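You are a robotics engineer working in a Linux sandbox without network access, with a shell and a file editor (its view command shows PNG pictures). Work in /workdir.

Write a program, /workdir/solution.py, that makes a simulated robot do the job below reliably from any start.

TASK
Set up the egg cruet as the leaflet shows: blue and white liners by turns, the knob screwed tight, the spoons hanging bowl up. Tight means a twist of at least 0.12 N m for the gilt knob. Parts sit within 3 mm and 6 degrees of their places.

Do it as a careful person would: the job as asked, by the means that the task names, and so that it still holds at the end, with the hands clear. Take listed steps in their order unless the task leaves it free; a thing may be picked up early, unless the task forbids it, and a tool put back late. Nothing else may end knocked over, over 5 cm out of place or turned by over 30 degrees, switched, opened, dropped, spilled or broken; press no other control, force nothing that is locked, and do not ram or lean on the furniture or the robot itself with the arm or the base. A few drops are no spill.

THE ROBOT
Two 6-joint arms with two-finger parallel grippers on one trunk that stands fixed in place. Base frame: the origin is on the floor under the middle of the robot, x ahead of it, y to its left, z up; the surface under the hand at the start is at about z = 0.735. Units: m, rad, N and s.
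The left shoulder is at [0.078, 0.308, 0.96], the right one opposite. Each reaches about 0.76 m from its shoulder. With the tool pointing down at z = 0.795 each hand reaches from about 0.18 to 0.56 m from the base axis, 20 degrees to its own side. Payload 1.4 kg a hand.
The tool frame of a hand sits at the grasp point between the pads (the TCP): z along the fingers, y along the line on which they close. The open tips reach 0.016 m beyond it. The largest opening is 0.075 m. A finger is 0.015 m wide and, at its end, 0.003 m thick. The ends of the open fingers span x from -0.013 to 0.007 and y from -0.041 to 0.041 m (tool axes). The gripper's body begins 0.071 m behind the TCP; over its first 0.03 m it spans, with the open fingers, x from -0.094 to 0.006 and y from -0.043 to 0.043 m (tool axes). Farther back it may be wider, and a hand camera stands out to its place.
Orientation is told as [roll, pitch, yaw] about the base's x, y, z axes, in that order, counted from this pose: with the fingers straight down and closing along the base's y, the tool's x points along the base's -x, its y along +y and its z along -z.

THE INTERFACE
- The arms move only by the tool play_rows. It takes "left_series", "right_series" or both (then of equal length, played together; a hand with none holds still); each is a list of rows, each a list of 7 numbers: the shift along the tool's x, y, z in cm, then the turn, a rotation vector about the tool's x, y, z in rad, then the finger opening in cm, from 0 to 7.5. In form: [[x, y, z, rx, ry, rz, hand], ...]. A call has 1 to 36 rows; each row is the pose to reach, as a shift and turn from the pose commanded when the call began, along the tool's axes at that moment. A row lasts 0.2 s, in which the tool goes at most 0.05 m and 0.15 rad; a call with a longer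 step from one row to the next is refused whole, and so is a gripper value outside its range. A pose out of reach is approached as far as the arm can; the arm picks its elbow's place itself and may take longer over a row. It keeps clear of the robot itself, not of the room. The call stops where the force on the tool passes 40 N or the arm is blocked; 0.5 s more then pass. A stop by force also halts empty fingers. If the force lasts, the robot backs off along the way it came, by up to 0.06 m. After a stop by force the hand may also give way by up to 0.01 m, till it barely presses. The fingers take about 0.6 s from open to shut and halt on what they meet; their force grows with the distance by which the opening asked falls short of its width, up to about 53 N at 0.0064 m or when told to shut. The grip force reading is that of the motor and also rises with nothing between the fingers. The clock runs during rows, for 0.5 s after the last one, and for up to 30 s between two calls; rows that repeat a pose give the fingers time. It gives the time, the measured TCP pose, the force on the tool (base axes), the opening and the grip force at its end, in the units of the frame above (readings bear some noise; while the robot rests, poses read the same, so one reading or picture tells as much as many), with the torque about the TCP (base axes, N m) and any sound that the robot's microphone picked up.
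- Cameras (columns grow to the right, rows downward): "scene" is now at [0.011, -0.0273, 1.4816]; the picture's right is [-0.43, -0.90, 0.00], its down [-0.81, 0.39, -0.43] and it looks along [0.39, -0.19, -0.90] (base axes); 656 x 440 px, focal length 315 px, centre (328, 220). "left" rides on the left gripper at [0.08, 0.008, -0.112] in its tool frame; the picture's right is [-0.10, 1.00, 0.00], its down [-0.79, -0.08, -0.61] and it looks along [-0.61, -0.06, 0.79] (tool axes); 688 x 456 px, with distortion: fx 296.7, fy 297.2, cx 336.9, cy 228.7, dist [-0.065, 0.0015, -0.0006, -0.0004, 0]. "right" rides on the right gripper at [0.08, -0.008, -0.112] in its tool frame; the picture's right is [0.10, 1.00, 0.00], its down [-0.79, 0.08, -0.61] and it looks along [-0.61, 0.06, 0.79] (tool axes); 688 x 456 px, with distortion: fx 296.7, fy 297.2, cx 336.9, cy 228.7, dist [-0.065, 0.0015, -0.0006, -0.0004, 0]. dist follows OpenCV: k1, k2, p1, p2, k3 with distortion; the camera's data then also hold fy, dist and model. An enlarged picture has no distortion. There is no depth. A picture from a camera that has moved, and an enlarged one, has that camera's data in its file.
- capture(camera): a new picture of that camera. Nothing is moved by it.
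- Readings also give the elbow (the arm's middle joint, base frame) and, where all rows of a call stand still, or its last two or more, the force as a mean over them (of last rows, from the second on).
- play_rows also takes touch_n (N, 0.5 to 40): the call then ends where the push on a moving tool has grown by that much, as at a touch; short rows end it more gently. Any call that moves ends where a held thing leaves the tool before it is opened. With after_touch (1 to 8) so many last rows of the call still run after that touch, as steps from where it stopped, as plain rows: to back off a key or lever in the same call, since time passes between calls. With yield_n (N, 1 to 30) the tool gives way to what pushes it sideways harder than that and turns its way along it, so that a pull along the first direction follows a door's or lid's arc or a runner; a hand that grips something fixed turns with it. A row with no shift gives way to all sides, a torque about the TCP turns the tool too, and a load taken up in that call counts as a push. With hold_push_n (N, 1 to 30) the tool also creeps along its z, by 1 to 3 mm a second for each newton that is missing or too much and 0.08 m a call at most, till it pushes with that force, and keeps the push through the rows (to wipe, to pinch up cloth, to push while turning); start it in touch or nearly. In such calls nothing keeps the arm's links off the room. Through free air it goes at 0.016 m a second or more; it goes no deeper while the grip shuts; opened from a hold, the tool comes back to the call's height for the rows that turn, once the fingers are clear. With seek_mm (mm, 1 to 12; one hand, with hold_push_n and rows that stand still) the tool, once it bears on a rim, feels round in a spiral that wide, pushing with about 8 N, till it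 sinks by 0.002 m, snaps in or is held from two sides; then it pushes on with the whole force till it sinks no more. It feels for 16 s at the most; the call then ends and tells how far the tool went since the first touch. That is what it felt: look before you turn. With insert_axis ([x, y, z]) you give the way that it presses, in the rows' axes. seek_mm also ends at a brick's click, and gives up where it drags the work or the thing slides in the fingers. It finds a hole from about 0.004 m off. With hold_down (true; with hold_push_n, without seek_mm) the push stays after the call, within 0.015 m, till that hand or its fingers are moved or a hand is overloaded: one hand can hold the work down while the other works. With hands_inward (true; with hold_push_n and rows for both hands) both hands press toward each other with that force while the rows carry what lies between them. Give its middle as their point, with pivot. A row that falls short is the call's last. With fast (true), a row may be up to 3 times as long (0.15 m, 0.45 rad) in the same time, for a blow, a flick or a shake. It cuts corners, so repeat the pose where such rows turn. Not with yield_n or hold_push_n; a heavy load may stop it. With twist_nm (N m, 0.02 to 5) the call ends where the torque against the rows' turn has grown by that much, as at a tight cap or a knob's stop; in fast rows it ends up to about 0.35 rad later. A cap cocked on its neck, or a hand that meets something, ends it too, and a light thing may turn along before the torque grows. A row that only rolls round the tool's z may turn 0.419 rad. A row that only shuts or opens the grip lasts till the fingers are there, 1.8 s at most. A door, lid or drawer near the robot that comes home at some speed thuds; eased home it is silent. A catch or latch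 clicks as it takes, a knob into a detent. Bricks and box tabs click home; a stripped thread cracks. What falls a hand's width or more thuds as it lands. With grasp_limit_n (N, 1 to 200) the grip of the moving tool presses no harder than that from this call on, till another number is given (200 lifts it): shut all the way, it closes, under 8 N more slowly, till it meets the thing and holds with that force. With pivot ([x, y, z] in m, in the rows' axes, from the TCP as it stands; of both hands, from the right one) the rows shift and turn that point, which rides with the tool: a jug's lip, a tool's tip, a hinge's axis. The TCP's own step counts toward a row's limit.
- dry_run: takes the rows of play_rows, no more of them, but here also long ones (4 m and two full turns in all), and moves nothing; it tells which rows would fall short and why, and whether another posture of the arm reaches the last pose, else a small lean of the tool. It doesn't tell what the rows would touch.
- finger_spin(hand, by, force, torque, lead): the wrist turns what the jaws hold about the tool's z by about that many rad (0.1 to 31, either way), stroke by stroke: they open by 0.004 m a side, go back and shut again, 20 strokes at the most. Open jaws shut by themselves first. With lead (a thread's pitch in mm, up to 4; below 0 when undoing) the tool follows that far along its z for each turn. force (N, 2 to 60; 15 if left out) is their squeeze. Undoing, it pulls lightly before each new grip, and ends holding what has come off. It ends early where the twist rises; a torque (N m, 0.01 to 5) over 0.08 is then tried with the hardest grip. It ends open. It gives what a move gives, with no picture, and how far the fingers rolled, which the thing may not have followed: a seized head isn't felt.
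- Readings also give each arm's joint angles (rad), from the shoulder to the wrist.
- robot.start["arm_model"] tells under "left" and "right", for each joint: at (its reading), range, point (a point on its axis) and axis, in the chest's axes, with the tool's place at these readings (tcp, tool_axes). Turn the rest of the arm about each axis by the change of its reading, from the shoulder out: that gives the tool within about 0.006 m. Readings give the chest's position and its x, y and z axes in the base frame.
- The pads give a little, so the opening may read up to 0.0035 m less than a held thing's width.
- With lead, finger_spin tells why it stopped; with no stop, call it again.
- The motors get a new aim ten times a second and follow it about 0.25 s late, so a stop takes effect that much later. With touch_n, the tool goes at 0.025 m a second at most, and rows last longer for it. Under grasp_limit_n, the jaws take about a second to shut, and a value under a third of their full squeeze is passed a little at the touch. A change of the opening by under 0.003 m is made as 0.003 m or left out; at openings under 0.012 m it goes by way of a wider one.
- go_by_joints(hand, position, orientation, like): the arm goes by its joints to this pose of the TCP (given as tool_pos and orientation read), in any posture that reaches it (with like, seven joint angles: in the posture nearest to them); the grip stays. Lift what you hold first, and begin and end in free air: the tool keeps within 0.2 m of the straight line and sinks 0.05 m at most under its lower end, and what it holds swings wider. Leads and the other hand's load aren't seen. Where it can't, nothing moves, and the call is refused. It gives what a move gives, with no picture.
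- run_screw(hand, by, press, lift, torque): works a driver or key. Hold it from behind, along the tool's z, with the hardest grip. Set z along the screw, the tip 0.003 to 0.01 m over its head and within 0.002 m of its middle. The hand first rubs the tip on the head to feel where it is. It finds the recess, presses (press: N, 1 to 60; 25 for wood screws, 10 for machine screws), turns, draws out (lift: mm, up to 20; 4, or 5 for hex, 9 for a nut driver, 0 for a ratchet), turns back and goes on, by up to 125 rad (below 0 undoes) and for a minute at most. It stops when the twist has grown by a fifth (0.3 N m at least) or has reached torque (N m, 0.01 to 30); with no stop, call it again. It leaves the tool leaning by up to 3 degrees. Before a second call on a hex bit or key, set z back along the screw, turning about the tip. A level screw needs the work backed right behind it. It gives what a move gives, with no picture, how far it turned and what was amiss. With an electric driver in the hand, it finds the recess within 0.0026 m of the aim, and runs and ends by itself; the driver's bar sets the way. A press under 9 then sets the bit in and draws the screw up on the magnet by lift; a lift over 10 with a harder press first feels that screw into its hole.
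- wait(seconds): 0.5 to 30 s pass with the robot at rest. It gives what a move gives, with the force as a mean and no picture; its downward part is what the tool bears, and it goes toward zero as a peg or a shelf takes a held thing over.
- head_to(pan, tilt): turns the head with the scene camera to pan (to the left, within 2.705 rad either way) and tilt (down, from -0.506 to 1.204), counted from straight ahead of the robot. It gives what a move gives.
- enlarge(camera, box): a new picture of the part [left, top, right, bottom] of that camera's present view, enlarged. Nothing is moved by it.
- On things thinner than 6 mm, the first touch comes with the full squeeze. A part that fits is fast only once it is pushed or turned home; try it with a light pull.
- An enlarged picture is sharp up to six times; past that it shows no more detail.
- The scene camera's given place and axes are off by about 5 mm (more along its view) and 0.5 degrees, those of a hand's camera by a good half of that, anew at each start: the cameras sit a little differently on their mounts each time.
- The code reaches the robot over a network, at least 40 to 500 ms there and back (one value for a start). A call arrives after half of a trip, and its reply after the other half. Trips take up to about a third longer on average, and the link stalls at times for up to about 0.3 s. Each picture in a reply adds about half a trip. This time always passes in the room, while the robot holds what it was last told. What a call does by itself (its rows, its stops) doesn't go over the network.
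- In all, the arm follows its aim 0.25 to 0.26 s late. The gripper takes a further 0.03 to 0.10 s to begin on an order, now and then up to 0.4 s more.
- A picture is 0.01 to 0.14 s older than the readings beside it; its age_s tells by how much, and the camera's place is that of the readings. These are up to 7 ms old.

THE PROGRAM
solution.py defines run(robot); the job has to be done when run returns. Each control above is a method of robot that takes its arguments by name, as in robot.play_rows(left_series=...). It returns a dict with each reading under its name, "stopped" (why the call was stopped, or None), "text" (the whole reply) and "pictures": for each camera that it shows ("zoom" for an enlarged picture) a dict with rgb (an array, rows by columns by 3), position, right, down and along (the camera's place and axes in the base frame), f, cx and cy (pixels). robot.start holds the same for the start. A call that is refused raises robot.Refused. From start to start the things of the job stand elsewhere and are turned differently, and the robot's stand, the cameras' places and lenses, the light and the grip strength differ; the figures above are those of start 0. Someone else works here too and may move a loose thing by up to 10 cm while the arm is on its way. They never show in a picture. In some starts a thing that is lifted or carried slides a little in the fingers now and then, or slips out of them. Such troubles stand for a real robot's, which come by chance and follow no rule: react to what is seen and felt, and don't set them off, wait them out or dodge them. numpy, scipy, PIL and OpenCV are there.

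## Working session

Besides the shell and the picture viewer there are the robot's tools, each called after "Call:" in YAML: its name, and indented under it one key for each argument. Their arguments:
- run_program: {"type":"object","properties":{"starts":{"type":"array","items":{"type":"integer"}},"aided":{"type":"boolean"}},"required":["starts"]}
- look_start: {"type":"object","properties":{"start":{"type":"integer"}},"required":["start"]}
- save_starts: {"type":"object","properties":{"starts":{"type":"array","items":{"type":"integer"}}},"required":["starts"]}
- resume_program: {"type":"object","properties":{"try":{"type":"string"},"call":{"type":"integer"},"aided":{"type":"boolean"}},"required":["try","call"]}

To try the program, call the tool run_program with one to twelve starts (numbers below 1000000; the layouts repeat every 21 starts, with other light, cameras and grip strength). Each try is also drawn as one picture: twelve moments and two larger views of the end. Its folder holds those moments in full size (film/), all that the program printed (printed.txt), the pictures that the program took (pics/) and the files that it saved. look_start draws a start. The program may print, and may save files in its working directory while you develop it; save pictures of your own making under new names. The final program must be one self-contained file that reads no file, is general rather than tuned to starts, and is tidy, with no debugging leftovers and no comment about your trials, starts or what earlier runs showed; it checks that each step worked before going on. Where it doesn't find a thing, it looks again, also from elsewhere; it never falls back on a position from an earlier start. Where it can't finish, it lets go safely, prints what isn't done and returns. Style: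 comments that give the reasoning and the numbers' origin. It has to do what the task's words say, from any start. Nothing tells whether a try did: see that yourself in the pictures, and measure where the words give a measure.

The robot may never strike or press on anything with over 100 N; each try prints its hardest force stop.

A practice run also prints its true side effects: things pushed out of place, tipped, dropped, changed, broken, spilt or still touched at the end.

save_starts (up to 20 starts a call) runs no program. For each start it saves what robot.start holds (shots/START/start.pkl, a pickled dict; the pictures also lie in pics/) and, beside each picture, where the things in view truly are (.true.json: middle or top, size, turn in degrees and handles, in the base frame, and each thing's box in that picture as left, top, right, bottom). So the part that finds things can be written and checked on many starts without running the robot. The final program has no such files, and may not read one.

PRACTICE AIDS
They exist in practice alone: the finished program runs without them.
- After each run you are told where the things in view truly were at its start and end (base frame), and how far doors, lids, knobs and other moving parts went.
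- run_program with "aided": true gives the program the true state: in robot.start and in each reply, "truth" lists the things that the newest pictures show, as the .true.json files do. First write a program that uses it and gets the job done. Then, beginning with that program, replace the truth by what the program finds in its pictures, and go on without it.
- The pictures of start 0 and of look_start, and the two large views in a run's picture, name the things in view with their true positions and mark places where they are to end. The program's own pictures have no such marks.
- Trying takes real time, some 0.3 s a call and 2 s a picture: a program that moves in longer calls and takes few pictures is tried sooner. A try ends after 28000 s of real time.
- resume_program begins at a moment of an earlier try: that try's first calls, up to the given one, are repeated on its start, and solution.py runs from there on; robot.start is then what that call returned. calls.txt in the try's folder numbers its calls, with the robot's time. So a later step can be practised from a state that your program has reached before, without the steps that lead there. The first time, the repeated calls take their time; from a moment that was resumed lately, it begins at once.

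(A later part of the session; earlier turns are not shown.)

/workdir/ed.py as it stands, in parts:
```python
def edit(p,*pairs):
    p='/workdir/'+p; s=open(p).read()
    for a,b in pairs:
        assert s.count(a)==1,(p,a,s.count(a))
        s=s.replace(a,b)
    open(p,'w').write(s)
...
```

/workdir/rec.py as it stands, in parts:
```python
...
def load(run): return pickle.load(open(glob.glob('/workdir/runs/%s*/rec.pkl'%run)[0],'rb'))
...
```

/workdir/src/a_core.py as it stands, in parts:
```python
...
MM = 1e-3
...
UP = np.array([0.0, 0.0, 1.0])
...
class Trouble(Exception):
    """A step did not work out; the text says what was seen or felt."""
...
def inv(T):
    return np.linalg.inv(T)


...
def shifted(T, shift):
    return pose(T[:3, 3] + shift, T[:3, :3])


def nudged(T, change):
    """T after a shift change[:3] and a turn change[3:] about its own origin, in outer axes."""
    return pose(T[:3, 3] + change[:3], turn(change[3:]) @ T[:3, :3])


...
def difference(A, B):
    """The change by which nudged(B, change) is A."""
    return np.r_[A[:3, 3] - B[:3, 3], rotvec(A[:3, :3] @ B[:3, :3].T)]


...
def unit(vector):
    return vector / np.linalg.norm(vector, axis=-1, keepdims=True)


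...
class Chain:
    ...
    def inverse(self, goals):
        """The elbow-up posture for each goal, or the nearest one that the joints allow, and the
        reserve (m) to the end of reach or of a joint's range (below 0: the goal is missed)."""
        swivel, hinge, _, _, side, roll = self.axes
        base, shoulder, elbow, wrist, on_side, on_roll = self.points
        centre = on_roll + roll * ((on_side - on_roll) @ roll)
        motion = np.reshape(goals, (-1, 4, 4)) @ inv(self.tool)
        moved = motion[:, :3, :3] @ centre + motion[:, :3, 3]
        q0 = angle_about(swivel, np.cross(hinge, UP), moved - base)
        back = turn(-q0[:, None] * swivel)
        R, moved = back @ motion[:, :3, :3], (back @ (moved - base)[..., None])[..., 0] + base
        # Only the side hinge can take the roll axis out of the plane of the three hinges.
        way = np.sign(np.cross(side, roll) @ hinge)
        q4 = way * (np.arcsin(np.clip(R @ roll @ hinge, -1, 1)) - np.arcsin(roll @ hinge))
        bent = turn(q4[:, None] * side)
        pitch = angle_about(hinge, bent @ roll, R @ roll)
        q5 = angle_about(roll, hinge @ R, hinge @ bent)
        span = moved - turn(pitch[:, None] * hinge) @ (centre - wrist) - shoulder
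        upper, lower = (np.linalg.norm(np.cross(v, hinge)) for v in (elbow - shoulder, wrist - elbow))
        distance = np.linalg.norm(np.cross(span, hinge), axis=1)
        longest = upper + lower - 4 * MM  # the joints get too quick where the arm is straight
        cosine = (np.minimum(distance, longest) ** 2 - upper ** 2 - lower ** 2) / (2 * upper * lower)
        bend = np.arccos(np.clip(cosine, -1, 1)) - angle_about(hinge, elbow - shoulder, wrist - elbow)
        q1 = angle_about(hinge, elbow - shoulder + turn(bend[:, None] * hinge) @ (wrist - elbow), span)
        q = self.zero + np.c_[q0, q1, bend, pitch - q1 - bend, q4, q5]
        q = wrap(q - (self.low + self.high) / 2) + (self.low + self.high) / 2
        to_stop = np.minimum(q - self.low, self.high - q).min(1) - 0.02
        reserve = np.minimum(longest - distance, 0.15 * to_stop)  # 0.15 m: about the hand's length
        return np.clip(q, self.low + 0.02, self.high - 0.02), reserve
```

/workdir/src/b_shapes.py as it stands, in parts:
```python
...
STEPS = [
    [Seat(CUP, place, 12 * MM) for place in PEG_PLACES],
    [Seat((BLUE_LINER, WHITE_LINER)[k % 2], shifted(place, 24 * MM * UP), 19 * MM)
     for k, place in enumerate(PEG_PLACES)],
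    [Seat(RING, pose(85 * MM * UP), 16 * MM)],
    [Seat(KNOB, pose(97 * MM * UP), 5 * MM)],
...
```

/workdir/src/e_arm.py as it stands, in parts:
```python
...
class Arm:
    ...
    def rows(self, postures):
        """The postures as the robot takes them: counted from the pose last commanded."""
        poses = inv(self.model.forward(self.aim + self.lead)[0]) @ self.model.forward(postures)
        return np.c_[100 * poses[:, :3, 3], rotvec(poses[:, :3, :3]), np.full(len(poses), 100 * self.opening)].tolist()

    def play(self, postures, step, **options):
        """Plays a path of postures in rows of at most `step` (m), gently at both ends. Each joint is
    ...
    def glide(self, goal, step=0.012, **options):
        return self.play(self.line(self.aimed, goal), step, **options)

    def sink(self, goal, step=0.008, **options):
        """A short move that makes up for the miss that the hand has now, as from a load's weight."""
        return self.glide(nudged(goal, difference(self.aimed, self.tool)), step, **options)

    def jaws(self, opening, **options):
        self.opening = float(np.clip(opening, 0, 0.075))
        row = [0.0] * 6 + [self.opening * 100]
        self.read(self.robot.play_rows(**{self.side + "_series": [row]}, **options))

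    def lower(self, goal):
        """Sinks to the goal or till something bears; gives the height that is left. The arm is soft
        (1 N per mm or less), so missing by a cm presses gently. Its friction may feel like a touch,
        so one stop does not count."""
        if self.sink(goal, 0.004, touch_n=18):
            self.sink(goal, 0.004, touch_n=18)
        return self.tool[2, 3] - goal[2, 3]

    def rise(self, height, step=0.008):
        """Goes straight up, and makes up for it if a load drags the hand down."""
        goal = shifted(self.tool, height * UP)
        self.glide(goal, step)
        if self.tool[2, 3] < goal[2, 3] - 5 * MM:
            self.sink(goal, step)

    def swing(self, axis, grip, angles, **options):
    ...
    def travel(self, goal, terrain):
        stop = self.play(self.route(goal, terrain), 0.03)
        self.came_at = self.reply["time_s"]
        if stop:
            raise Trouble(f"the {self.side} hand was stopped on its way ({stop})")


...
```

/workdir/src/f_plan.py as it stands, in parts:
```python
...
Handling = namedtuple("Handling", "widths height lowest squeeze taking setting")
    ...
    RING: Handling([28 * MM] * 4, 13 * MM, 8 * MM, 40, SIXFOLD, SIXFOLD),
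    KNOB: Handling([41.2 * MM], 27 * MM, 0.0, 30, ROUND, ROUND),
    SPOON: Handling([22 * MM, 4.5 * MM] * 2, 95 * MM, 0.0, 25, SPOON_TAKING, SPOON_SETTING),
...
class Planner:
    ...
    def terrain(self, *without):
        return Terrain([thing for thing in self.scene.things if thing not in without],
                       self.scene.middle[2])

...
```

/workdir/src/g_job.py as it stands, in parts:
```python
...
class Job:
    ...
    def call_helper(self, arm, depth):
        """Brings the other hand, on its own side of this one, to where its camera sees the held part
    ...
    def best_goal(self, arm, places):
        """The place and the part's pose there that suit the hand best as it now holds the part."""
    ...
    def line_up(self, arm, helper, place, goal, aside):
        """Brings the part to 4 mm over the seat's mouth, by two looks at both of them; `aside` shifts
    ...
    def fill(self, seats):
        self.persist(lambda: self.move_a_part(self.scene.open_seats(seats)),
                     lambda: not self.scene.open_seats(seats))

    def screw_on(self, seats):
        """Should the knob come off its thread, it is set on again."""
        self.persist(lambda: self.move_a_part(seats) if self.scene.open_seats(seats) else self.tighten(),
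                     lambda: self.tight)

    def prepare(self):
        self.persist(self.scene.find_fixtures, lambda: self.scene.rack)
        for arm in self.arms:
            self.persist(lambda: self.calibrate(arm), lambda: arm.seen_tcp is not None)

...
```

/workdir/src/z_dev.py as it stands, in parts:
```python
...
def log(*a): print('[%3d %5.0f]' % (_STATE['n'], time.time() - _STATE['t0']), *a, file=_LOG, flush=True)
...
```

```bash
cd /workdir && cat src/d_survey.py
```

```text
# ---------------------------------------------------------------- what stands where

class Thing:
    """host: the stand or the rack, if the thing is on it and moves with it; seat: its seat there."""

    def __init__(self, shape, T, host=None, seat=None):
        self.shape, self.pose, self.host, self.seat = shape, T, host, seat
        self.score = 0.0  # how well it matched in the first survey that it was checked in
        self.inspected = False  # has a hand looked at it from several sides?

    @property
    def middle(self):
        return carry(self.pose, self.shape.middle)


def solids(things, *without):
    return [piece for thing in things if thing not in without
            for piece in thing.shape.at(thing.pose)]


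def resting(shape, tilt, heading):
    """The shape on the level z = 0 with its middle over the origin, its top tipped to heading."""
    R = turn(heading * UP) @ turn([0, tilt, 0])
    cloud = shape.cloud @ R.T
    return pose(-np.r_[cloud[:, :2].mean(0), cloud[:, 2].min()], R)


@cache
def ways_to_rest(shape, fallen):
    """Poses to search for: upright or leaning (one side of the foot on the 8 mm step of the mat),
    or else fallen over."""
    headings = np.arange(16) * np.pi / 8
    if shape is RING:
        return [resting(shape, np.pi * fallen, yaw) for yaw in np.arange(6) * 10 * DEG]
    if shape is SPOON:
        return [resting(shape, np.pi / 2, a) for a in np.arange(48) * np.pi / 24 if fallen]
    lying = [resting(shape, 84 * DEG, a) for a in headings]  # all are wider at the top than at the foot
    if shape is KNOB:  # it hardly stands by itself; it lies on its side or on its dome
        lying += [resting(shape, 160 * DEG, a) for a in headings[::2]]
        return [] if fallen else [resting(shape, 0, 0)] + lying
    if fallen:
        return lying + [resting(shape, np.pi, 0)]
    return [resting(shape, 0, 0)] + [resting(shape, 16 * DEG, a) for a in headings[::4]]


def has_colour(view, shape, T):
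    """Edges alone cannot tell the two kinds of liner apart, nor a thing from a stray pattern."""
    points = shape.cloud[shape.cloud[:, 2] > 81 * MM] if shape is SPOON else shape.cloud  # only the bowl is gilt
    r, g, b, gilt = view.colours(view.pixels(carry(T, points[::5]))[None])[0].T
    if shape in (KNOB, SPOON):  # gilt comes out at 0.06 to 0.11, and all else under 0.03
        return np.percentile(gilt, 35) > 0.04
    blue = np.median((b - (r + g) / 2) / (r + g + b + 45))
    return blue > 0.13 if shape is BLUE_LINER else blue < 0.1


def likely_places(view, shape, fallen, count, middle, half, is_free):
    """Up to `count` places within `half` of `middle` where the shape may be, best first. The area is
    cut into fields, since a thing shows other edges when it is seen from another side."""
    stride, half = 4 * MM, np.divide(half, [2, 4])
    shifts = lattice(stride, *(half + stride), 0)
    places, scores = [], []
    for field, T in product(half * list(product((-1, 1), (-3, -1, 1, 3))), ways_to_rest(shape, fallen)):
        T = shifted(T, middle + np.r_[field, 0])
        row = view.scan(shape, T, shifts, stride)
        for k in peaks_of(shifts, row, 10, 0.02):
            place = carry(T, shape.middle) + shifts[k]
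            if is_free(place) and has_colour(view, shape, shifted(T, shifts[k])):
                places.append(np.r_[place[:2], middle[2]])
                scores.append(row[k])
    return [places[k] for k in peaks_of(np.array(places), scores, count, 0.02)]


def locate_resting(view, shape, fallen, place, others, tries=4):
    ways = [shifted(T, place) for T in ways_to_rest(shape, fallen)]
    lean = 0.05 if shape is KNOB else 0.15  # an outline without rims tells too little of it
    spread = doubt([0.01, 0.01, 0.004], [lean, lean, 0.15])  # 4 mm: on the mat or beside it
    return locate_part(view, shape, ways, (0.008, 0.008, 0), spread, others, tries)


def is_real(view, shape, T, others):
    """A stray pattern may match an outline. A part also has its colour, is largely in sight, and, unless
    gilt gives it away, has a clarity over 0.4, where patterns on cloth and wood stay under 0.25."""
    return (has_colour(view, shape, T) and view.covered(carry(T, shape.cloud[::20]), others).mean() < 0.6
            and (shape in (KNOB, SPOON) or view.clarity(shape, T, others) > 0.33))


def locate_all_round(sights, shape, guesses):
    """How a loose part rests, from pictures all round it, or None. One would not tell toward from away."""
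    window = (0.012, 0.012, 0.008)
    if shape is KNOB:  # its round head is found first; then all ways are tried that the stem may point
        head = locate_from(sights, KNOB_HEAD, guesses[:1], (0.03, 0.03, 0.02), doubt(0.01, 0.01)).pose
        window = [5 * MM] * 3
        sights, head = tied(sights, KNOB_HEAD, head, window)
        guesses = [pose(carry(head, KNOB_HEAD.middle), turn(heading * UP) @ turn([0, tilt, 0])) @ pose(-KNOB_HEAD.middle)
                   for tilt in np.arange(0, 181, 15) * DEG
                   for heading in np.linspace(-np.pi, np.pi, 2 + int(24 * np.sin(tilt)))[1:]]
        merits = [sum(view.gilt_cover(carry(T, KNOB.cloud)) for view, _ in sights) for T in guesses]
    else:
        shifts = lattice(2 * MM, *window)
        merits = [sum(view.scan(shape, T, shifts, 2 * MM, others).max() for view, others in sights) for T in guesses]
    matches = []
    for k in np.argsort(merits)[-3:]:
        T = guesses[k]
        for reach in (4 * MM, 2 * MM):
            agreeing, T = tied(sights, shape, T, window)
            match = fit(agreeing, shape, T, reach, T, doubt(3 * MM, 0.1))
            T = match.pose
        if np.mean([is_real(view, shape, T, others) for view, others in agreeing]) >= 0.5:
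            matches.append(match)
    return max(matches, key=lambda match: match.score, default=None)


def locate_on_post(view, T, others):
    """The knob's head, which is on the post's axis, but the lower the farther it is screwed in."""
    return locate(view, KNOB_HEAD, [T], (0, 0, 0.008), doubt([0.5 * MM, 0.5 * MM, 6 * MM], 0.015), others)


def locate_seated_ring(view, T, spoons, others):
    """The disc tells where the ring is. Its turn shows only in the small holes, of which few may be in
    sight, and in the spoons that hang in the rest; so these are searched for by themselves."""
    hiding, shifts = others + solids(spoons), lattice(0.4 * MM, 0.5 * MM, 0.5 * MM, 0)
    handles = Shape("spoons", [(HANDLE, inv(T) @ spoon.pose) for spoon in spoons])
    bowls = [piece for piece in solids(spoons) if piece[0] is BOWL]
    T = locate(view, RING_DISC, [T], [2 * MM] * 3, doubt(1 * MM, [0.01, 0.01, 0.001]), hiding).pose

    def score(option):
        holes = view.scan(RING_HOLES, option, shifts, 0.4 * MM, hiding + [(DISC, T)]).max()
        if not spoons:
            return holes
        return holes + view.scan(handles, option, shifts, 1.5 * MM, others + bowls + [(DISC, T)]).max()

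    T = max(T @ spun(np.arange(-12, 12.1, 0.5) * DEG), key=score)
    return fit([(view, hiding)], RING, T, 0.8 * MM, T, doubt(1 * MM, [0.005, 0.005, 0.03]))


def locate_seated(view, shape, T, others):
    """Where a part is that should sit at T. One picture tells little of its distance, so the seat is
    believed unless another pose matches clearly better. A spoon can't be caught askew: it hangs in its
    hole, turned in any way, or it has fallen."""
    if shape is SPOON:
        give = doubt(0.5 * MM, [0.03, 0.03, 0.2], lever=-mouth(shape))
        match = locate(view, shape, T @ spun(np.arange(24) * 15 * DEG), (1.5 * MM, 1.5 * MM, 0), give, others)
        return match._replace(score=match.score * has_colour(view, shape, match.pose))
    if shape is KNOB:
        shape, margin, firm = KNOB_HEAD, 0.25, locate_on_post(view, T, others)
    else:
        give = doubt([0.5 * MM, 0.5 * MM, 0.7 * MM], [0.02, 0.02, 0.1])
        margin, firm = 0.12, fit([(view, others)], shape, T, 2 * MM, T, give)
    leans = [nudged(T, np.r_[0, 0, 0, polar(12 * DEG, k * 60 * DEG)]) for k in range(6)]
    askew = locate(view, shape, leans + [T], (0.008, 0.008, 0.012), doubt(3 * MM, 0.1), others)
    return askew if askew.score > firm.score + margin else firm


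def mouth(shape):
    """The point of a part that bears on its seat: a spoon's collar, or else the foot."""
    return 72 * MM * UP * (shape is SPOON)


def sits_on(shape, seat, T):
    """Is a part at T on a seat that would have it at `seat`? One that has caught on something is 6 mm
    or more too high, or leans by 8 degrees or more; the limits lie between that and the pictures'
    own error. The knob sinks by 6 mm more as it is screwed in."""
    off = carry(inv(seat) @ T, mouth(shape)) - mouth(shape)
    lowest = -10 * MM if shape is KNOB else -3.5 * MM
    return flat(off) < 3.5 * MM and lowest < off[2] < 3.5 * MM and tilt_of(inv(seat) @ T) < 7 * DEG


TABLE_HALF = np.array([0.3, 0.5])  # the kit's spread round the stand, and 10 cm for what is moved
SURE = 0.5  # the least score of a true match where the place is unknown
LIKELY = 0.35  # and where the thing is expected


def least_score(shape):
    """For a part that has passed is_real. Gilt has a soft outline, but its colour is good proof."""
    return LIKELY if shape in (KNOB, SPOON) else 0.45


class Scene:
    """What the head's camera sees while both arms are out of its way. The world's frame is the
    base frame, set right by the few mm and tenths of a degree that make the stand level."""

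    def __init__(self, robot):
        self.robot, self.correction = robot, np.eye(4)
        self.things = [Thing(DECK, np.eye(4))]
        self.mirages = []  # what the head took for parts, but a hand did not find
        self.stand = self.rack = self.lens = None
        self.play = 0.0  # how far the ring is turned on its post, where it has a few degrees of play
        self.in_hand, self.tried = [], []  # the shapes being held; the seats that have been aimed at
        self.middle = np.array([0.42, 0, 0.735 - TABLE + MAT])  # of the mat, once the stand is found

    def face(self, pan):
        self.robot.head_to(pan=pan, tilt=1.05)  # from the deck's edge to beyond the arms' reach
        self.lens = self.robot.capture(camera="scene")["pictures"]["scene"]
        return self.view(self.lens)

    def view(self, picture):
        return View(picture, camera_of(picture) @ self.correction)

    def enlarged(self, points):
        seen = carry(inv(camera_of(self.lens) @ self.correction), points)
        return enlargement(self.robot, "scene", self.lens, seen[:, :2] / seen[:, 2:])

    def close_view(self, points):
        return self.view(self.enlarged(points))

    def table_view(self):
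        corners = self.middle + np.array(box((-0.25, 0.35), (-0.2, 0.2), (0,)))
        return self.view(mosaic([self.enlarged(corners + [0, y, 0]) for y in (-0.31, 0, 0.31)]))

    def find_fixtures(self):
        """The stand, the leaflet and the rack with its spoons."""
        for pan in (0.0, 0.35, -0.35):
            view = self.face(pan)
            guesses = pose(self.middle - MAT * UP) @ spun(np.arange(-30, 30, 6) * DEG)
            loose = doubt(0.02, [0.02, 0.02, 0.1])
            rough = locate(view, STAND, guesses, (0.2, 0.36, 0), loose, tries=5).pose
            ray = unit(rough[:3, 3] - view.camera[:3, 3])  # the small picture tells distance to 2 cm only
            guesses = [pose(rough[:3, 3] + far * MM * ray, turn(yaw * DEG * UP))
                       for far, yaw in product(range(-24, 25, 6), range(-30, 30, 3))]
            stand = locate(self.close_view(around(rough, 0.12)), STAND, guesses, (0.006, 0.006, 0), loose, tries=6)
            if stand.score > 0.6:
                break
        else:
            raise Trouble("the stand is nowhere to be seen")
        level = pose(stand.pose[:3, 3], turn(wrap(yaw_of(stand.pose), 60 * DEG) * UP))
        askew = pose(stand.pose[:3, 3], turn(yaw_of(stand.pose) * UP)) @ inv(stand.pose)
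        self.correction = inv(view.camera) @ askew @ view.camera
        self.stand, self.middle = Thing(STAND, level), level[:3, 3] + MAT * UP
        leaflet = locate(self.view(self.lens), LEAFLET,
                         pose(level[:3, 3] + [0.35, 0, TABLE]) @ spun(np.arange(-24, 25, 3) * DEG),
                         (0.12, 0.3, 0), doubt([0.02, 0.02, 0.003], [0.01, 0.05, 0.1]))
        self.things += [self.stand] + [Thing(LEAFLET, leaflet.pose)] * (leaflet.score > SURE)
        rack = locate(self.table_view(), FULL_RACK,
                      pose(self.middle + [0.08, 0, 0]) @ spun(np.arange(-15, 16, 2.5) * DEG),
                      (0.16, 0.36, 0), doubt([0.02, 0.02, 0.001], [0.003, 0.003, 0.1]), tries=5)
        if rack.score < SURE:
            raise Trouble("the rack with the spoons is nowhere to be seen")
        self.rack = Thing(RACK, rack.pose)
        self.things += [self.rack] + [Thing(SPOON, rack.pose @ slot, self.rack) for slot in SLOT_PLACES]

    # ------------------------------------------------------------ the state of the job

    def loose(self, *shapes):
        return [thing for thing in self.things if thing.shape in shapes and not thing.seat]

    def seated(self, shape):
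        return [thing for thing in self.things if thing.shape is shape and thing.seat]

    def open_seats(self, seats):
        return [seat for seat in seats if not any(thing.seat is seat for thing in self.things)]

    def missing(self):
        return KIT - Counter(thing.shape for thing in self.things) - Counter(self.in_hand)

    def pose_on(self, seat):
        return self.stand.pose @ spun(self.play * (seat.shape in (RING, SPOON)))[0] @ seat.place

    def turn_ring(self, T):
        """Notes the turn of a ring that is seen at T; the spoons go with it."""
        play = wrap(yaw_of(inv(self.stand.pose) @ T), 60 * DEG)
        motion, self.play = self.stand.pose @ spun(play - self.play)[0] @ inv(self.stand.pose), play
        for thing in self.seated(RING) + self.seated(SPOON):
            thing.pose = motion @ thing.pose

    def whole(self, host):
        """The host and what is on it as one shape, and the solids of all else."""
        own = [thing for thing in self.things if host in (thing, thing.host)]
        pieces = [(solid, inv(host.pose) @ T) for solid, T in solids(own)]
        return Shape(host.shape.name, pieces), solids(self.things, *own)

    def enter(self, seat, T):
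        """Notes a part that is seen at T, on or by its seat. Tells whether it sits."""
        thing = Thing(seat.shape, T)
        if sits_on(seat.shape, self.pose_on(seat), T):
            if seat.shape is RING:
                self.turn_ring(T)
            thing = Thing(seat.shape, aligned(self.pose_on(seat), T), self.stand, seat)
            if seat.shape is KNOB:
                thing.pose[2, 3] = T[2, 3]
        self.things.append(thing)
        return thing.seat is seat

    # ------------------------------------------------------------ looking over the table

    def survey(self):
        """Checks that each thing is still where it was, and searches for the parts that aren't."""
        table, cruet = self.table_view(), self.close_view(around(self.stand.pose, 0.12))
        self.track(self.rack, table, table)
        if self.track(self.stand, cruet, table):
            cruet = self.close_view(around(self.stand.pose, 0.12))

        def score(thing):
            return fit([(table, solids(self.things, thing))], thing.shape, thing.pose, 1.0 * MM,
                       thing.pose, doubt(1.5 * MM, 0.03)).score

        for thing in self.loose(*KIT):
            if thing.score > LIKELY and score(thing) < 0.7 * thing.score:
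                self.things.remove(thing)
        self.search_seats(cruet)
        self.search(table, self.close_view, self.middle + [0.05, 0, -3 * MM], TABLE_HALF)
        self.search(cruet, self.close_view, self.stand.pose[:3, 3], (0.1, 0.1))
        for thing in self.loose(*KIT):
            thing.score = thing.score or score(thing)

    def track(self, host, view, table):
        """Follows the stand or the rack if it has been pushed. Tells whether it went far."""
        shape, others = self.whole(host)
        level = doubt([0.01, 0.01, 0.3 * MM], [0.002, 0.002, 0.1])
        match = locate(view, shape, host.pose @ spun(np.arange(-9, 10, 3) * DEG), (0.006, 0.006, 0),
                       level, others)
        if match.score < SURE:
            match = max(match, locate(table, shape, host.pose @ spun(np.arange(-27, 28, 3) * DEG),
                                      (0.12, 0.12, 0), level, tries=5), key=lambda m: m.score)
        if match.score < LIKELY:
            return False
        way = flat(match.pose[:3, 3] - host.pose[:3, 3])
        if way > 1.5 * MM or abs(yaw_of(inv(host.pose) @ match.pose)) > 1.5 * DEG:
            motion = match.pose @ inv(host.pose)
            for thing in self.things:
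                if host in (thing, thing.host):
                    thing.pose = motion @ thing.pose
        return way > 0.02

    def search(self, view, closer, middle, half, others=()):
        """Searches round `middle` for the missing parts: for plain ones first, then among many more
        places for faint or half hidden ones, then for fallen ones. `closer` takes a closer look at each
        likely place. The best matches that don't overlap are kept."""
        close_views = []
        for fallen, spare, margin in ((False, 3, 0.2), (False, 14, 0.0), (True, 8, 0.0)):
            found, hiding, is_free = [], solids(self.things) + list(others), self.free_test()
            for shape, count in self.missing().items():
                for place in likely_places(view, shape, fallen, count + spare, middle, half, is_free):
                    rough = locate_resting(view, shape, fallen, place, hiding, tries=2)
                    if rough.score < 0.3 or not is_free(carry(rough.pose, shape.middle)):
                        continue
                    near = [v for at, v in close_views if flat(at - place) < 0.02]
                    if not near:
                        near = [closer(around(pose(place), 0.07))]
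                        close_views.append((place, near[0]))
                    match = locate_resting(near[0], shape, fallen, place, hiding)
                    if match.score > least_score(shape) + margin and is_real(near[0], shape, match.pose, hiding):
                        found.append((match.score, Thing(shape, match.pose)))
            for _, thing in sorted(found, key=lambda pair: -pair[0]):
                if thing.shape in self.missing() and self.free_test()(thing.middle):
                    self.things.append(thing)

    def search_seats(self, view):
        """A part that was lost at its seat may be on it after all, or be caught askew there."""
        for seat in self.tried:
            if seat.shape in self.missing() and self.open_seats([seat]):
                match = locate_seated(view, seat.shape, self.pose_on(seat), solids(self.things))
                if match.score > least_score(seat.shape) and has_colour(view, seat.shape, match.pose):
                    self.enter(seat, match.pose)

    def free_test(self):
        """Two things can't be in one place. Gives a test of whether a part may have its middle at a
        point; it may lie on the stand's plate, though."""
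        clouds = [carry(thing.pose, thing.shape.cloud[::9]) for thing in self.things + self.mirages]
        plate = self.things.index(self.stand)
        clouds[plate] = clouds[plate][clouds[plate][:, 2] > self.stand.pose[2, 3] + 3 * MM]
        tree = cKDTree(np.vstack(clouds))
        return lambda point: tree.query(point, distance_upper_bound=0.016)[0] > 0.016

    def free_spots(self, count):
        """Places on the mat (0.28 x 0.72 m round the stand) that are far from all things."""
        spots = self.middle + lattice(0.02, 0.101, 0.321, 0)
        taken = np.vstack([carry(thing.pose, thing.shape.cloud[::9]) for thing in self.things])
        room = cKDTree(taken[:, :2]).query(spots[:, :2])[0]
        return spots[peaks_of(spots, np.minimum(room, 0.08) - 0.02 * flat(spots - self.middle),
                              count, 0.09)]


def around(T, radius):
    """Points that frame a picture of what stands at T."""
    return T[:3, 3] + polar(radius, np.arange(12) * 30 * DEG, 0.02)
```

```bash
cd /workdir && cat t38.py; python t38.py 026_start8 026_start6 026_start1 026_start2 025_start0 025_start5 2>&1 | tail -40
```

```text
from rec import *
import re
for run in sys.argv[1:]:
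    R=load(run); L=open(glob.glob('runs/%s*/log.txt'%run)[0]).read().split('\n'); print(run)
    last=None
    for l in L:
        m=re.search(r'#(\d+) ACROSS',l)
        if m and R[int(m[1])]['name']=='knob':
            i=int(m[1]); K=R[i]['pose']; S=R[i-5]['pose']; G=R[i-4]['pose']; cam=R[i-5]['camera']
            u=unit((K-cam)[:3,3]*[1,1,0]); w=np.cross(UP,u); B=np.array([u,w,UP])
            top=carry(G,18.8*MM*UP); ax=carry(S,103.8*MM*UP)
            last=(B,K,top,ax,i); txt=None
        elif 'LINED' in l and last:
            B,K,top,ax,i=last; e=np.array([float(x) for x in re.search(r'LINED \[(.*?)\]',l)[1].split()])
            txt='  #%d seen knob-boss %s boss-axis %s lined %s'%(i,(B@(K[:3,3]-top)*1000).round(1),(B@(top-ax)*1000).round(1)[:2],(B@e).round(1)[:2])
        elif 'sink' in l: se=np.array([float(x) for x in re.search(r'err \[(.*?)\]',l)[1].split()])
        elif 'LEFT' in l and last and txt:
            print(' p',pitch,txt,'end',(last[0]@se).round(1)); last=None
        elif 'TAKE' in l: last=None; pitch=l.split('pitch')[1][:3]
026_start8
 p  55   #224 seen knob-boss [ 0.6 -0.6  7.1] boss-axis [ 0.1 -0. ] lined [ 0.9 -0.8] end [ 4.9 -1.3  8.2]
 p  55   #236 seen knob-boss [ 0.1 -1.1  9.4] boss-axis [-0.  0.] lined [-0.5  0.2] end [1.9 0.2 7.4]
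 p  55   #248 seen knob-boss [ 2.8 -1.   8.8] boss-axis [0.2 0. ] lined [-0.4 -0. ] end [ 6.2 -0.8  8.3]
 p  55   #260 seen knob-boss [-0.6 -0.1  9.1] boss-axis [ 0.2 -0.1] lined [ 0.2 -0.5] end [2.4 0.5 6.4]
 p  55   #273 seen knob-boss [0.6 0.3 6.3] boss-axis [-1.1 -0.6] lined [ 1.1 -0.4] end [ 4.8 -0.6  7.7]
 p  55   #285 seen knob-boss [ 1.8  0.3 10.8] boss-axis [-0. -0.] lined [ 1.9 -0.1] end [ 4.5 -1.7  7.8]
 p  55   #297 seen knob-boss [ 2.3 -0.7  7.9] boss-axis [ 0.1 -0. ] lined [-0.6  0.3] end [ 5.3 -0.8  8.5]
 p  55   #309 seen knob-boss [-2.9 -0.4  9.2] boss-axis [ 0.1 -0.1] lined [0.  0.3] end [ 0.8 -0.7  2. ]
026_start6
 p  65   #196 seen knob-boss [-0.1 -0.2  7.5] boss-axis [-1.3  0.1] lined [-1.   0.3] end [1.5 0.7 7.4]
 p  65   #208 seen knob-boss [-0.9 -1.2  6.1] boss-axis [-1.3  0.3] lined [0.5 0.4] end [ 3.8 -0.9  8.4]
 p  65   #220 seen knob-boss [ 1.7 -2.4  5.5] boss-axis [-1.4  0.6] lined [-0.5  0.5] end [ 4.3 -0.9  7.9]
 p  65   #232 seen knob-boss [-3.1 -0.6  5.6] boss-axis [ 0.9 -0.4] lined [-0.3 -0.3] end [1.7 0.7 2.5]
026_start1
 p  45   #242 seen knob-boss [ 0.  -1.3  6.4] boss-axis [0.  0.1] lined [-0.5  0.2] end [ 2.1 -0.   6.9]
 p  45   #254 seen knob-boss [ 0.  -1.1 10.1] boss-axis [ 0. -0.] lined [-0.5 -0.3] end [-0.9  0.9  1.1]
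026_start2
 p  55   #236 seen knob-boss [1.  1.6 9.3] boss-axis [-0.3  0.1] lined [-0.7 -0. ] end [1.5 0.5 6.2]
 p  55   #248 seen knob-boss [0.9 1.1 7.1] boss-axis [-0.4  0. ] lined [0.3 0.6] end [0.3 0.1 1.3]
025_start0
 p  55   #188 seen knob-boss [-0.2  0.7  8.9] boss-axis [ 0.8 -0. ] lined [-0.3 -0.6] end [1.9 0.1 1.4]
025_start5
 p  30   #208 seen knob-boss [0.8 1.2 7. ] boss-axis [-0.3  0. ] lined [-0.8  0.7] end [ 0.1 -0.3  3.4]
```

```bash
cd /workdir && sed -n 1,119p src/a_core.py && cat ed.py mk.sh
```

```text
from collections import Counter, namedtuple
from contextlib import suppress
from copy import copy
from functools import cache, cached_property
from itertools import product

import cv2
import numpy as np
from scipy.linalg import eigvalsh
from scipy.optimize import least_squares, linear_sum_assignment
from scipy.spatial import ConvexHull, cKDTree
from scipy.spatial.transform import Rotation

MM = 1e-3
DEG = np.pi / 180
UP = np.array([0.0, 0.0, 1.0])
FINGERS_DOWN = np.diag([-1.0, 1.0, -1.0])  # the tool's axes at orientation [0, 0, 0]


class Trouble(Exception):
    """A step did not work out; the text says what was seen or felt."""


class NotFound(Trouble):
    """A part that is needed has not been seen anywhere."""


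# ---------------------------------------------------------------- poses (4 x 4 matrices)

def pose(position=(0, 0, 0), rotation=np.eye(3)):
    T = np.eye(4)
    T[:3, :3], T[:3, 3] = rotation, position
    return T


def turn(rotvec):
    return Rotation.from_rotvec(np.array(rotvec, float)).as_matrix()


def rotvec(R):
    return Rotation.from_matrix(np.array(R)).as_rotvec()


def inv(T):
    return np.linalg.inv(T)


def carry(T, points):
    """The points of a frame, told in the frame that T is told in."""
    return np.asarray(points) @ T[:3, :3].T + T[:3, 3]


def shifted(T, shift):
    return pose(T[:3, 3] + shift, T[:3, :3])


def nudged(T, change):
    """T after a shift change[:3] and a turn change[3:] about its own origin, in outer axes."""
    return pose(T[:3, 3] + change[:3], turn(change[3:]) @ T[:3, :3])


def swung(T, point, rotvec_):
    """T turned about an axis through the point, in outer axes."""
    return pose(point, turn(rotvec_)) @ shifted(T, -point)


def difference(A, B):
    """The change by which nudged(B, change) is A."""
    return np.r_[A[:3, 3] - B[:3, 3], rotvec(A[:3, :3] @ B[:3, :3].T)]


def tilt_of(T):
    return float(np.arccos(np.clip(T[2, 2], -1, 1)))


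def yaw_of(T):
    return float(np.arctan2(T[1, 0], T[0, 0]))


def wrap(angle, period=2 * np.pi):
    return (angle + period / 2) % period - period / 2


def leaning(yaw, pitch):
    """Tool axes that close level, face along yaw and point that way by pitch."""
    return turn(yaw * UP) @ turn([0, -pitch, 0]) @ FINGERS_DOWN


def aligned(T, like):
    """T turned about its own axis to the turn that `like` has."""
    return T @ spun(yaw_of(inv(T) @ like))[0]


def polar(radius, angle, z=0.0):
    return np.stack(np.broadcast_arrays(radius * np.cos(angle), radius * np.sin(angle), z), -1)


def flat(vector):
    return np.linalg.norm(np.asarray(vector)[..., :2], axis=-1)


def unit(vector):
    return vector / np.linalg.norm(vector, axis=-1, keepdims=True)


def spun(angles):
    """Poses turned about z by each of the angles."""
    T = np.tile(np.eye(4), (np.size(angles), 1, 1))
    T[:, :3, :3] = turn(np.outer(angles, UP))
    return T


def angle_about(axis, u, v):
    """The turn about the axis that brings u into line with v."""
    return np.arctan2(np.cross(u, v) @ axis, np.sum(u * v, -1) - (u @ axis) * (v @ axis))


# ---------------------------------------------------------------- the arm's kinematics

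def edit(p,*pairs):
    p='/workdir/'+p; s=open(p).read()
    for a,b in pairs:
        assert s.count(a)==1,(p,a,s.count(a))
        s=s.replace(a,b)
    open(p,'w').write(s)
def between(p,a,b,new):
    p='/workdir/'+p; s=open(p).read(); i=s.index(a); j=s.index(b,i); open(p,'w').write(s[:i]+new+s[j:])
#!/bin/bash
cd /workdir; cat src/[a-x]_*.py > solution.py
[ "$1" = final ] || cat src/z_dev.py >> solution.py
[ "$1" = exp ] && cat src/z_exp.py >> solution.py
python -m py_compile solution.py; wc -l solution.py
```

```bash
cd /workdir && python - <<'E'
from ed import *
edit('src/a_core.py', ('''        to_stop = np.minimum(q - self.low, self.high - q).min(1) - 0.02
        reserve = np.minimum(longest - distance, 0.15 * to_stop)  # 0.15 m: about the hand's length
        return np.clip(q, self.low + 0.02, self.high - 0.02), reserve''',
'''        high = np.tile(self.high, (len(q), 1))  # unless it is rolled aside, the camera meets the forearm first
        high[:, 3] = np.minimum(high[:, 3], 1.38 + 0.25 * q[:, 5] ** 2)
        to_stop = np.minimum(q - self.low, high - q).min(1) - 0.02
        reserve = np.minimum(longest - distance, 0.15 * to_stop)  # 0.15 m: about the hand's length
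        return np.clip(q, self.low + 0.02, high - 0.02), reserve'''))
edit('src/e_arm.py', ('''        """Goes straight up, and makes up for it if a load drags the hand down."""
        goal = shifted(self.tool, height * UP)
        self.glide(goal, step)
        if self.tool[2, 3] < goal[2, 3] - 5 * MM:
            self.sink(goal, step)
''', '''        """Goes straight up, and makes up for it if a load drags the hand down. A load that hardly comes
        along is held fast, as the knob is by its thread; it is let go before the stand gets dragged."""
        start, goal = self.tool, shifted(self.tool, height * UP)
        self.glide(goal, step)
        if self.load and (self.tool - start)[2, 3] < 0.3 * height:
            name, self.load = self.load.shape.name, None
            self.glide(start, step)
            raise Trouble(f"the {name} is held fast")
        if self.tool[2, 3] < goal[2, 3] - 5 * MM:
            self.sink(goal, step)
'''),
('''    def rise(self''', '''    def wriggle(self, goal, sway):
        """Sinks to the goal while swaying along the jaws' line, so that what lands on a rim slides in."""
        change, shares = difference(goal, self.tool), np.linspace(0, 1, 17)[1:]
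        sways = np.outer(sway * np.sin(8 * np.pi * shares), self.tool[:3, 1])
        path = [shifted(nudged(self.aimed, share * change), aside) for share, aside in zip(shares, sways)]
        self.play(self.chain.inverse(path)[0], 0.7 * sway)
        return self.tool[2, 3] - goal[2, 3]

    def rise(self'''))
edit('src/f_plan.py', ("KNOB: Handling([41.2 * MM], 27 * MM, 0.0, 30,", "KNOB: Handling([41.2 * MM], 27 * MM, 0.0, 45,"))
E
cat > src/z_exp.py <<'E'
def experiment(robot):
    job = Job(robot)
    job.prepare()
    arm = job.arms[1]
    for side in (1.2, 1.57, 1.94):
        out = []
        for roll in (-1.2, -0.8, -0.4, 0, 0.4, 0.8, 1.2):
            qs = np.array([[-0.3, 0.7, 0.9, p, side, roll] for p in np.r_[1.0, np.arange(1.28, 1.535, 0.02)]])
            t = robot.dry_run(right_series=arm.rows(np.vstack([np.linspace(arm.aim, qs[0], 8), qs[1:]])))['text']
            out.append('%s:%s' % (roll, t[:150].replace('\n', ' ')))
        log('PROBE', side, '\n'.join(out))
    job.fill(STEPS[2])
    def seat(self, arm, places):
        place, goal = self.best_goal(arm, places)
        above = shifted(goal, (place.entry + 0.018) * UP)
        arm.travel(above @ inv(arm.load.pose), self.planner.terrain())
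        helper = self.call_helper(arm, place.entry + 0.02)
        try:
          for k in range(14):
            a, sway = -1.8, 1.3 * ((k + 1) % 2)
            u = unit((goal - arm.tool @ arm.mount)[:3, 3] * [1, 1, 0]); B = np.array([u, np.cross(UP, u), UP])
            tool = self.line_up(arm, helper, place, goal, a * MM); true = shifted(tool, -a * MM * u)
            at = lambda: '%s' % (B @ (arm.tool @ arm.load.pose - true @ arm.load.pose)[:3, 3] * 1000).round(1)
            txt = 'X %d aside %s sway %s lined %s' % (k, a, sway, at())
            free = difference(arm.aimed, arm.tool)
            for z in (1.5, -1.5):
                g = nudged(shifted(tool, z * MM * UP), free - difference(arm.aimed, arm.tool))
                arm.wriggle(g, sway * MM) if sway else arm.lower(g)
                txt += ' > %s F%.0f' % (at(), arm.reply[arm.side + '_force'][2])
                if (arm.tool - tool)[2, 3] < 3.3 * MM: break
            log(txt)
            arm.rise((above - arm.tool @ arm.load.pose)[2, 3])
        except Trouble as t: log('X end', t); arm.jaws(0.05)
        raise SystemExit
    Job.seat = seat
    try: job.screw_on(STEPS[3])
    except SystemExit: pass
E
./mk.sh exp
```

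```text
2204 solution.py
```

Call:
run_program:
  starts: [8,6,1,2]

```text
start 8: the program ran to its end; ended at 585 s after 389 calls; force stops 0; side effects: cruet knob is still touched; picture: runs/028_start8/film.png
truly, at the start (base frame, m): silver egg cup middle [0.312, 0.132, 0.764], turned 90.0 degrees; blue china liner middle [0.378, 0.136, 0.76], turned -22.0 degrees; silver egg cup middle [0.547, -0.147, 0.764], turned -65.0 degrees; white china liner middle [0.435, 0.214, 0.76], turned -168.0 degrees; silver egg cup middle [0.298, 0.212, 0.764], turned 53.0 degrees; blue china liner middle [0.364, 0.317, 0.76], turned 25.0 degrees; silver egg cup middle [0.256, -0.31, 0.764], turned 71.0 degrees; white china liner middle [0.364, -0.228, 0.76], turned -6.0 degrees; silver egg cup middle [0.284, 0.336, 0.764], turned 117.0 degrees; blue china liner middle [0.34, -0.292, 0.76], turned 60.0 degrees; silver egg cup middle [0.348, -0.373, 0.764], turned 151.0 degrees; white china liner middle [0.442, -0.364, 0.76], turned -84.0 degrees; spoon ring middle [0.485, -0.263, 0.752], turned -90.0 degrees; egg spoon middle [0.499, 0.057, 0.798], turned -90.0 degrees; egg spoon middle [0.499, 0.107, 0.798], turned -90.0 degrees; egg spoon middle [0.499, 0.157, 0.798], turned -90.0 degrees
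truly, at the end (base frame, m): silver egg cup middle [0.312, 0.132, 0.764], turned 90.0 degrees; blue china liner middle [0.378, 0.136, 0.76], turned -22.0 degrees; silver egg cup middle [0.547, -0.147, 0.764], turned -65.0 degrees; white china liner middle [0.435, 0.214, 0.76], turned -168.0 degrees; silver egg cup middle [0.298, 0.212, 0.764], turned 53.0 degrees; blue china liner middle [0.364, 0.317, 0.76], turned 25.0 degrees; silver egg cup middle [0.256, -0.31, 0.764], turned 71.0 degrees; white china liner middle [0.364, -0.228, 0.76], turned -6.0 degrees; silver egg cup middle [0.284, 0.336, 0.764], turned 117.0 degrees; blue china liner middle [0.34, -0.292, 0.76], turned 60.0 degrees; white china liner middle [0.442, -0.364, 0.76], turned -84.0 degrees; spoon ring middle [0.368, -0.055, 0.852], turned -30.0 degrees; egg spoon middle [0.499, 0.057, 0.798], turned -90.0 degrees; egg spoon middle [0.499, 0.107, 0.798], turned -90.0 degrees; egg spoon middle [0.499, 0.157, 0.798], turned -90.0 degrees; egg spoon middle [0.499, 0.207, 0.798], turned -90.0 degrees

start 6: the program ran to its end; ended at 531 s after 406 calls; force stops 0; side effects: cruet knob is still touched; picture: runs/028_start6/film.png
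truly, at the start (base frame, m): silver egg cup middle [0.437, 0.245, 0.764], turned 168.0 degrees; blue china liner middle [0.385, 0.139, 0.76], turned 169.0 degrees; silver egg cup middle [0.45, -0.239, 0.764], turned 127.0 degrees; white china liner middle [0.35, 0.218, 0.76], turned -91.0 degrees; silver egg cup middle [0.285, 0.199, 0.764], turned -90.0 degrees; blue china liner middle [0.446, 0.319, 0.76], turned -44.0 degrees; silver egg cup middle [0.257, -0.312, 0.764], turned 135.0 degrees; white china liner middle [0.353, -0.203, 0.76], turned 135.0 degrees; silver egg cup middle [0.3, 0.306, 0.764], turned -33.0 degrees; blue china liner middle [0.375, -0.305, 0.76], turned -90.0 degrees; silver egg cup middle [0.258, -0.385, 0.764], turned 79.0 degrees; white china liner middle [0.375, -0.387, 0.76], turned -90.0 degrees; spoon ring middle [0.553, -0.355, 0.752], turned 159.0 degrees; egg spoon middle [0.499, 0.057, 0.798], turned -90.0 degrees; egg spoon middle [0.499, 0.107, 0.798], turned -90.0 degrees; egg spoon middle [0.499, 0.157, 0.798], turned -90.0 degrees
truly, at the end (base frame, m): silver egg cup middle [0.437, 0.245, 0.764], turned 169.0 degrees; blue china liner middle [0.385, 0.139, 0.76], turned 169.0 degrees; silver egg cup middle [0.45, -0.239, 0.764], turned 127.0 degrees; white china liner middle [0.35, 0.218, 0.76], turned -90.0 degrees; silver egg cup middle [0.285, 0.199, 0.764], turned -90.0 degrees; blue china liner middle [0.446, 0.319, 0.76], turned -44.0 degrees; silver egg cup middle [0.257, -0.312, 0.764], turned 136.0 degrees; white china liner middle [0.353, -0.203, 0.76], turned 136.0 degrees; silver egg cup middle [0.3, 0.306, 0.764], turned -33.0 degrees; blue china liner middle [0.375, -0.305, 0.76], turned -90.0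 degrees; silver egg cup middle [0.258, -0.385, 0.764], turned 79.0 degrees; white china liner middle [0.375, -0.387, 0.76], turned -90.0 degrees; spoon ring middle [0.362, -0.06, 0.852], turned -150.0 degrees; egg spoon middle [0.499, 0.057, 0.798], turned -90.0 degrees; egg spoon middle [0.499, 0.157, 0.798], turned -90.0 degrees; egg spoon middle [0.499, 0.207, 0.798], turned -90.0 degrees
Trying again: the knob is not where it was.

start 1: the program ran to its end; ended at 616 s after 408 calls; force stops 0; side effects: cruet knob is still touched; picture: runs/028_start1/film.png
truly, at the start (base frame, m): silver egg cup middle [0.499, 0.264, 0.764], turned 17.0 degrees; blue china liner middle [0.455, 0.177, 0.76], turned 12.0 degrees; silver egg cup middle [0.316, -0.187, 0.764], turned 43.0 degrees; white china liner middle [0.425, 0.249, 0.76], turned -90.0 degrees; silver egg cup middle [0.603, 0.118, 0.764], turned -69.0 degrees; blue china liner middle [0.357, 0.391, 0.76], turned 97.0 degrees; silver egg cup middle [0.641, -0.045, 0.756], turned 52.0 degrees; white china liner middle [0.425, -0.173, 0.76], turned -90.0 degrees; silver egg cup middle [0.349, 0.267, 0.764], turned -25.0 degrees; blue china liner middle [0.379, -0.266, 0.76], turned 120.0 degrees; silver egg cup middle [0.269, -0.264, 0.76], turned 1.0 degrees; white china liner middle [0.463, -0.311, 0.76], turned -6.0 degrees; spoon ring middle [0.535, -0.213, 0.752], turned -90.0 degrees; egg spoon middle [0.549, 0.107, 0.798], turned -90.0 degrees; egg spoon middle [0.549, 0.157, 0.798], turned -90.0 degrees; egg spoon middle [0.549, 0.207, 0.798], turned -90.0 degrees
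truly, at the end (base frame, m): silver egg cup middle [0.499, 0.264, 0.764], turned 17.0 degrees; blue china liner middle [0.455, 0.177, 0.76], turned 12.0 degrees; silver egg cup middle [0.316, -0.187, 0.764], turned 43.0 degrees; white china liner middle [0.425, 0.249, 0.76], turned -90.0 degrees; silver egg cup middle [0.603, 0.118, 0.764], turned -69.0 degrees; blue china liner middle [0.357, 0.391, 0.76], turned 97.0 degrees; silver egg cup middle [0.641, -0.045, 0.756], turned 52.0 degrees; white china liner middle [0.425, -0.173, 0.76], turned -90.0 degrees; silver egg cup middle [0.349, 0.267, 0.764], turned -25.0 degrees; blue china liner middle [0.379, -0.266, 0.76], turned 119.0 degrees; silver egg cup middle [0.269, -0.264, 0.76], turned 1.0 degrees; white china liner middle [0.463, -0.311, 0.76], turned -6.0 degrees; spoon ring middle [0.419, -0.002, 0.852], turned -30.0 degrees; egg spoon middle [0.549, 0.107, 0.798], turned -90.0 degrees; egg spoon middle [0.549, 0.157, 0.798], turned -90.0 degrees; egg spoon middle [0.549, 0.207, 0.798], turned -90.0 degrees

start 2: the program ran to its end; ended at 2440 s after 1387 calls; force stops 0; side effects: spoon ring is still touched; picture: runs/028_start2/film.png
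truly, at the start (base frame, m): silver egg cup middle [0.335, 0.017, 0.764], turned -90.0 degrees; blue china liner middle [0.491, 0.006, 0.76], turned 106.0 degrees; silver egg cup middle [0.644, -0.242, 0.756], turned -23.0 degrees; white china liner middle [0.498, 0.109, 0.76], turned 8.0 degrees; silver egg cup middle [0.356, 0.134, 0.764], turned 100.0 degrees; blue china liner middle [0.384, 0.23, 0.76], turned 19.0 degrees; silver egg cup middle [0.333, -0.325, 0.764], turned 83.0 degrees; white china liner middle [0.396, -0.323, 0.76], turned -91.0 degrees; silver egg cup middle [0.408, -0.003, 0.764], turned -58.0 degrees; blue china liner middle [0.404, -0.387, 0.76], turned 21.0 degrees; silver egg cup middle [0.335, -0.487, 0.764], turned -90.0 degrees; white china liner middle [0.425, -0.487, 0.76], turned -90.0 degrees; spoon ring middle [0.535, -0.363, 0.752], turned -90.0 degrees; egg spoon middle [0.549, -0.043, 0.798], turned -90.0 degrees; egg spoon middle [0.549, 0.007, 0.798], turned -90.0 degrees; egg spoon middle [0.549, 0.057, 0.798], turned -90.0 degrees
truly, at the end (base frame, m): silver egg cup middle [0.335, 0.017, 0.764], turned -90.0 degrees; blue china liner middle [0.491, 0.006, 0.76], turned 106.0 degrees; silver egg cup middle [0.644, -0.242, 0.756], turned -23.0 degrees; white china liner middle [0.498, 0.109, 0.76], turned 8.0 degrees; silver egg cup middle [0.356, 0.134, 0.764], turned 101.0 degrees; blue china liner middle [0.384, 0.23, 0.76], turned 19.0 degrees; silver egg cup middle [0.332, -0.324, 0.764], turned 86.0 degrees; white china liner middle [0.372, -0.309, 0.762], turned -110.0 degrees; silver egg cup middle [0.408, -0.003, 0.764], turned -58.0 degrees; blue china liner middle [0.393, -0.392, 0.76], turned 30.0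 degrees; silver egg cup middle [0.335, -0.487, 0.764], turned -90.0 degrees; white china liner middle [0.415, -0.486, 0.762], turned -56.0 degrees; spoon ring middle [0.439, -0.152, 0.889], turned 158.0 degrees; egg spoon middle [0.549, -0.043, 0.798], turned -90.0 degrees; egg spoon middle [0.549, 0.007, 0.798], turned -90.0 degrees; egg spoon middle [0.549, 0.057, 0.798], turned -90.0 degrees
Trying again: the ring does not go onto its seat.
Trying again: the ring does not go onto its seat.
Trying again: the ring has turned in the fingers.
Trying again: the ring does not go onto its seat.
Trying again: the ring does not go onto its seat.
Trying again: the ring does not go onto its seat.
Trying again: the ring does not go onto its seat.
Trying again: the ring does not go onto its seat.
Trying again: the ring has turned in the fingers.
Trying again: the ring does not go onto its seat.
Trying again: the ring is not where it was.
Trying again: the ring has turned in the fingers.
Trying again: the ring does not go onto its seat.
Trying again: the ring does not go onto its seat.
Trying again: the ring does not go onto its seat.
Trying again: the ring does not go onto its seat.
Trying again: the ring does not go onto its seat.
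Trying again: the ring does not go onto its seat.
Trying again: the ring has slipped out of the fingers.
Trying again: the ring is not between the fingers.
Trying again: the ring has turned in the fingers.
^^^^^^^^^^^^^^^^^^^^^^^^^^^^^^^^^^^^^^^^
                 lambda: not self.scene.open_seats(seats))
                 ^^^^^^^^^^^^^^^^^^^^^^^^^^^^^^^^^^^^^^^^^
  File "solution.py", line 2012, in persist
    raise Trouble("it does not get any further")
<run_path>.Trouble: it does not get any further
```

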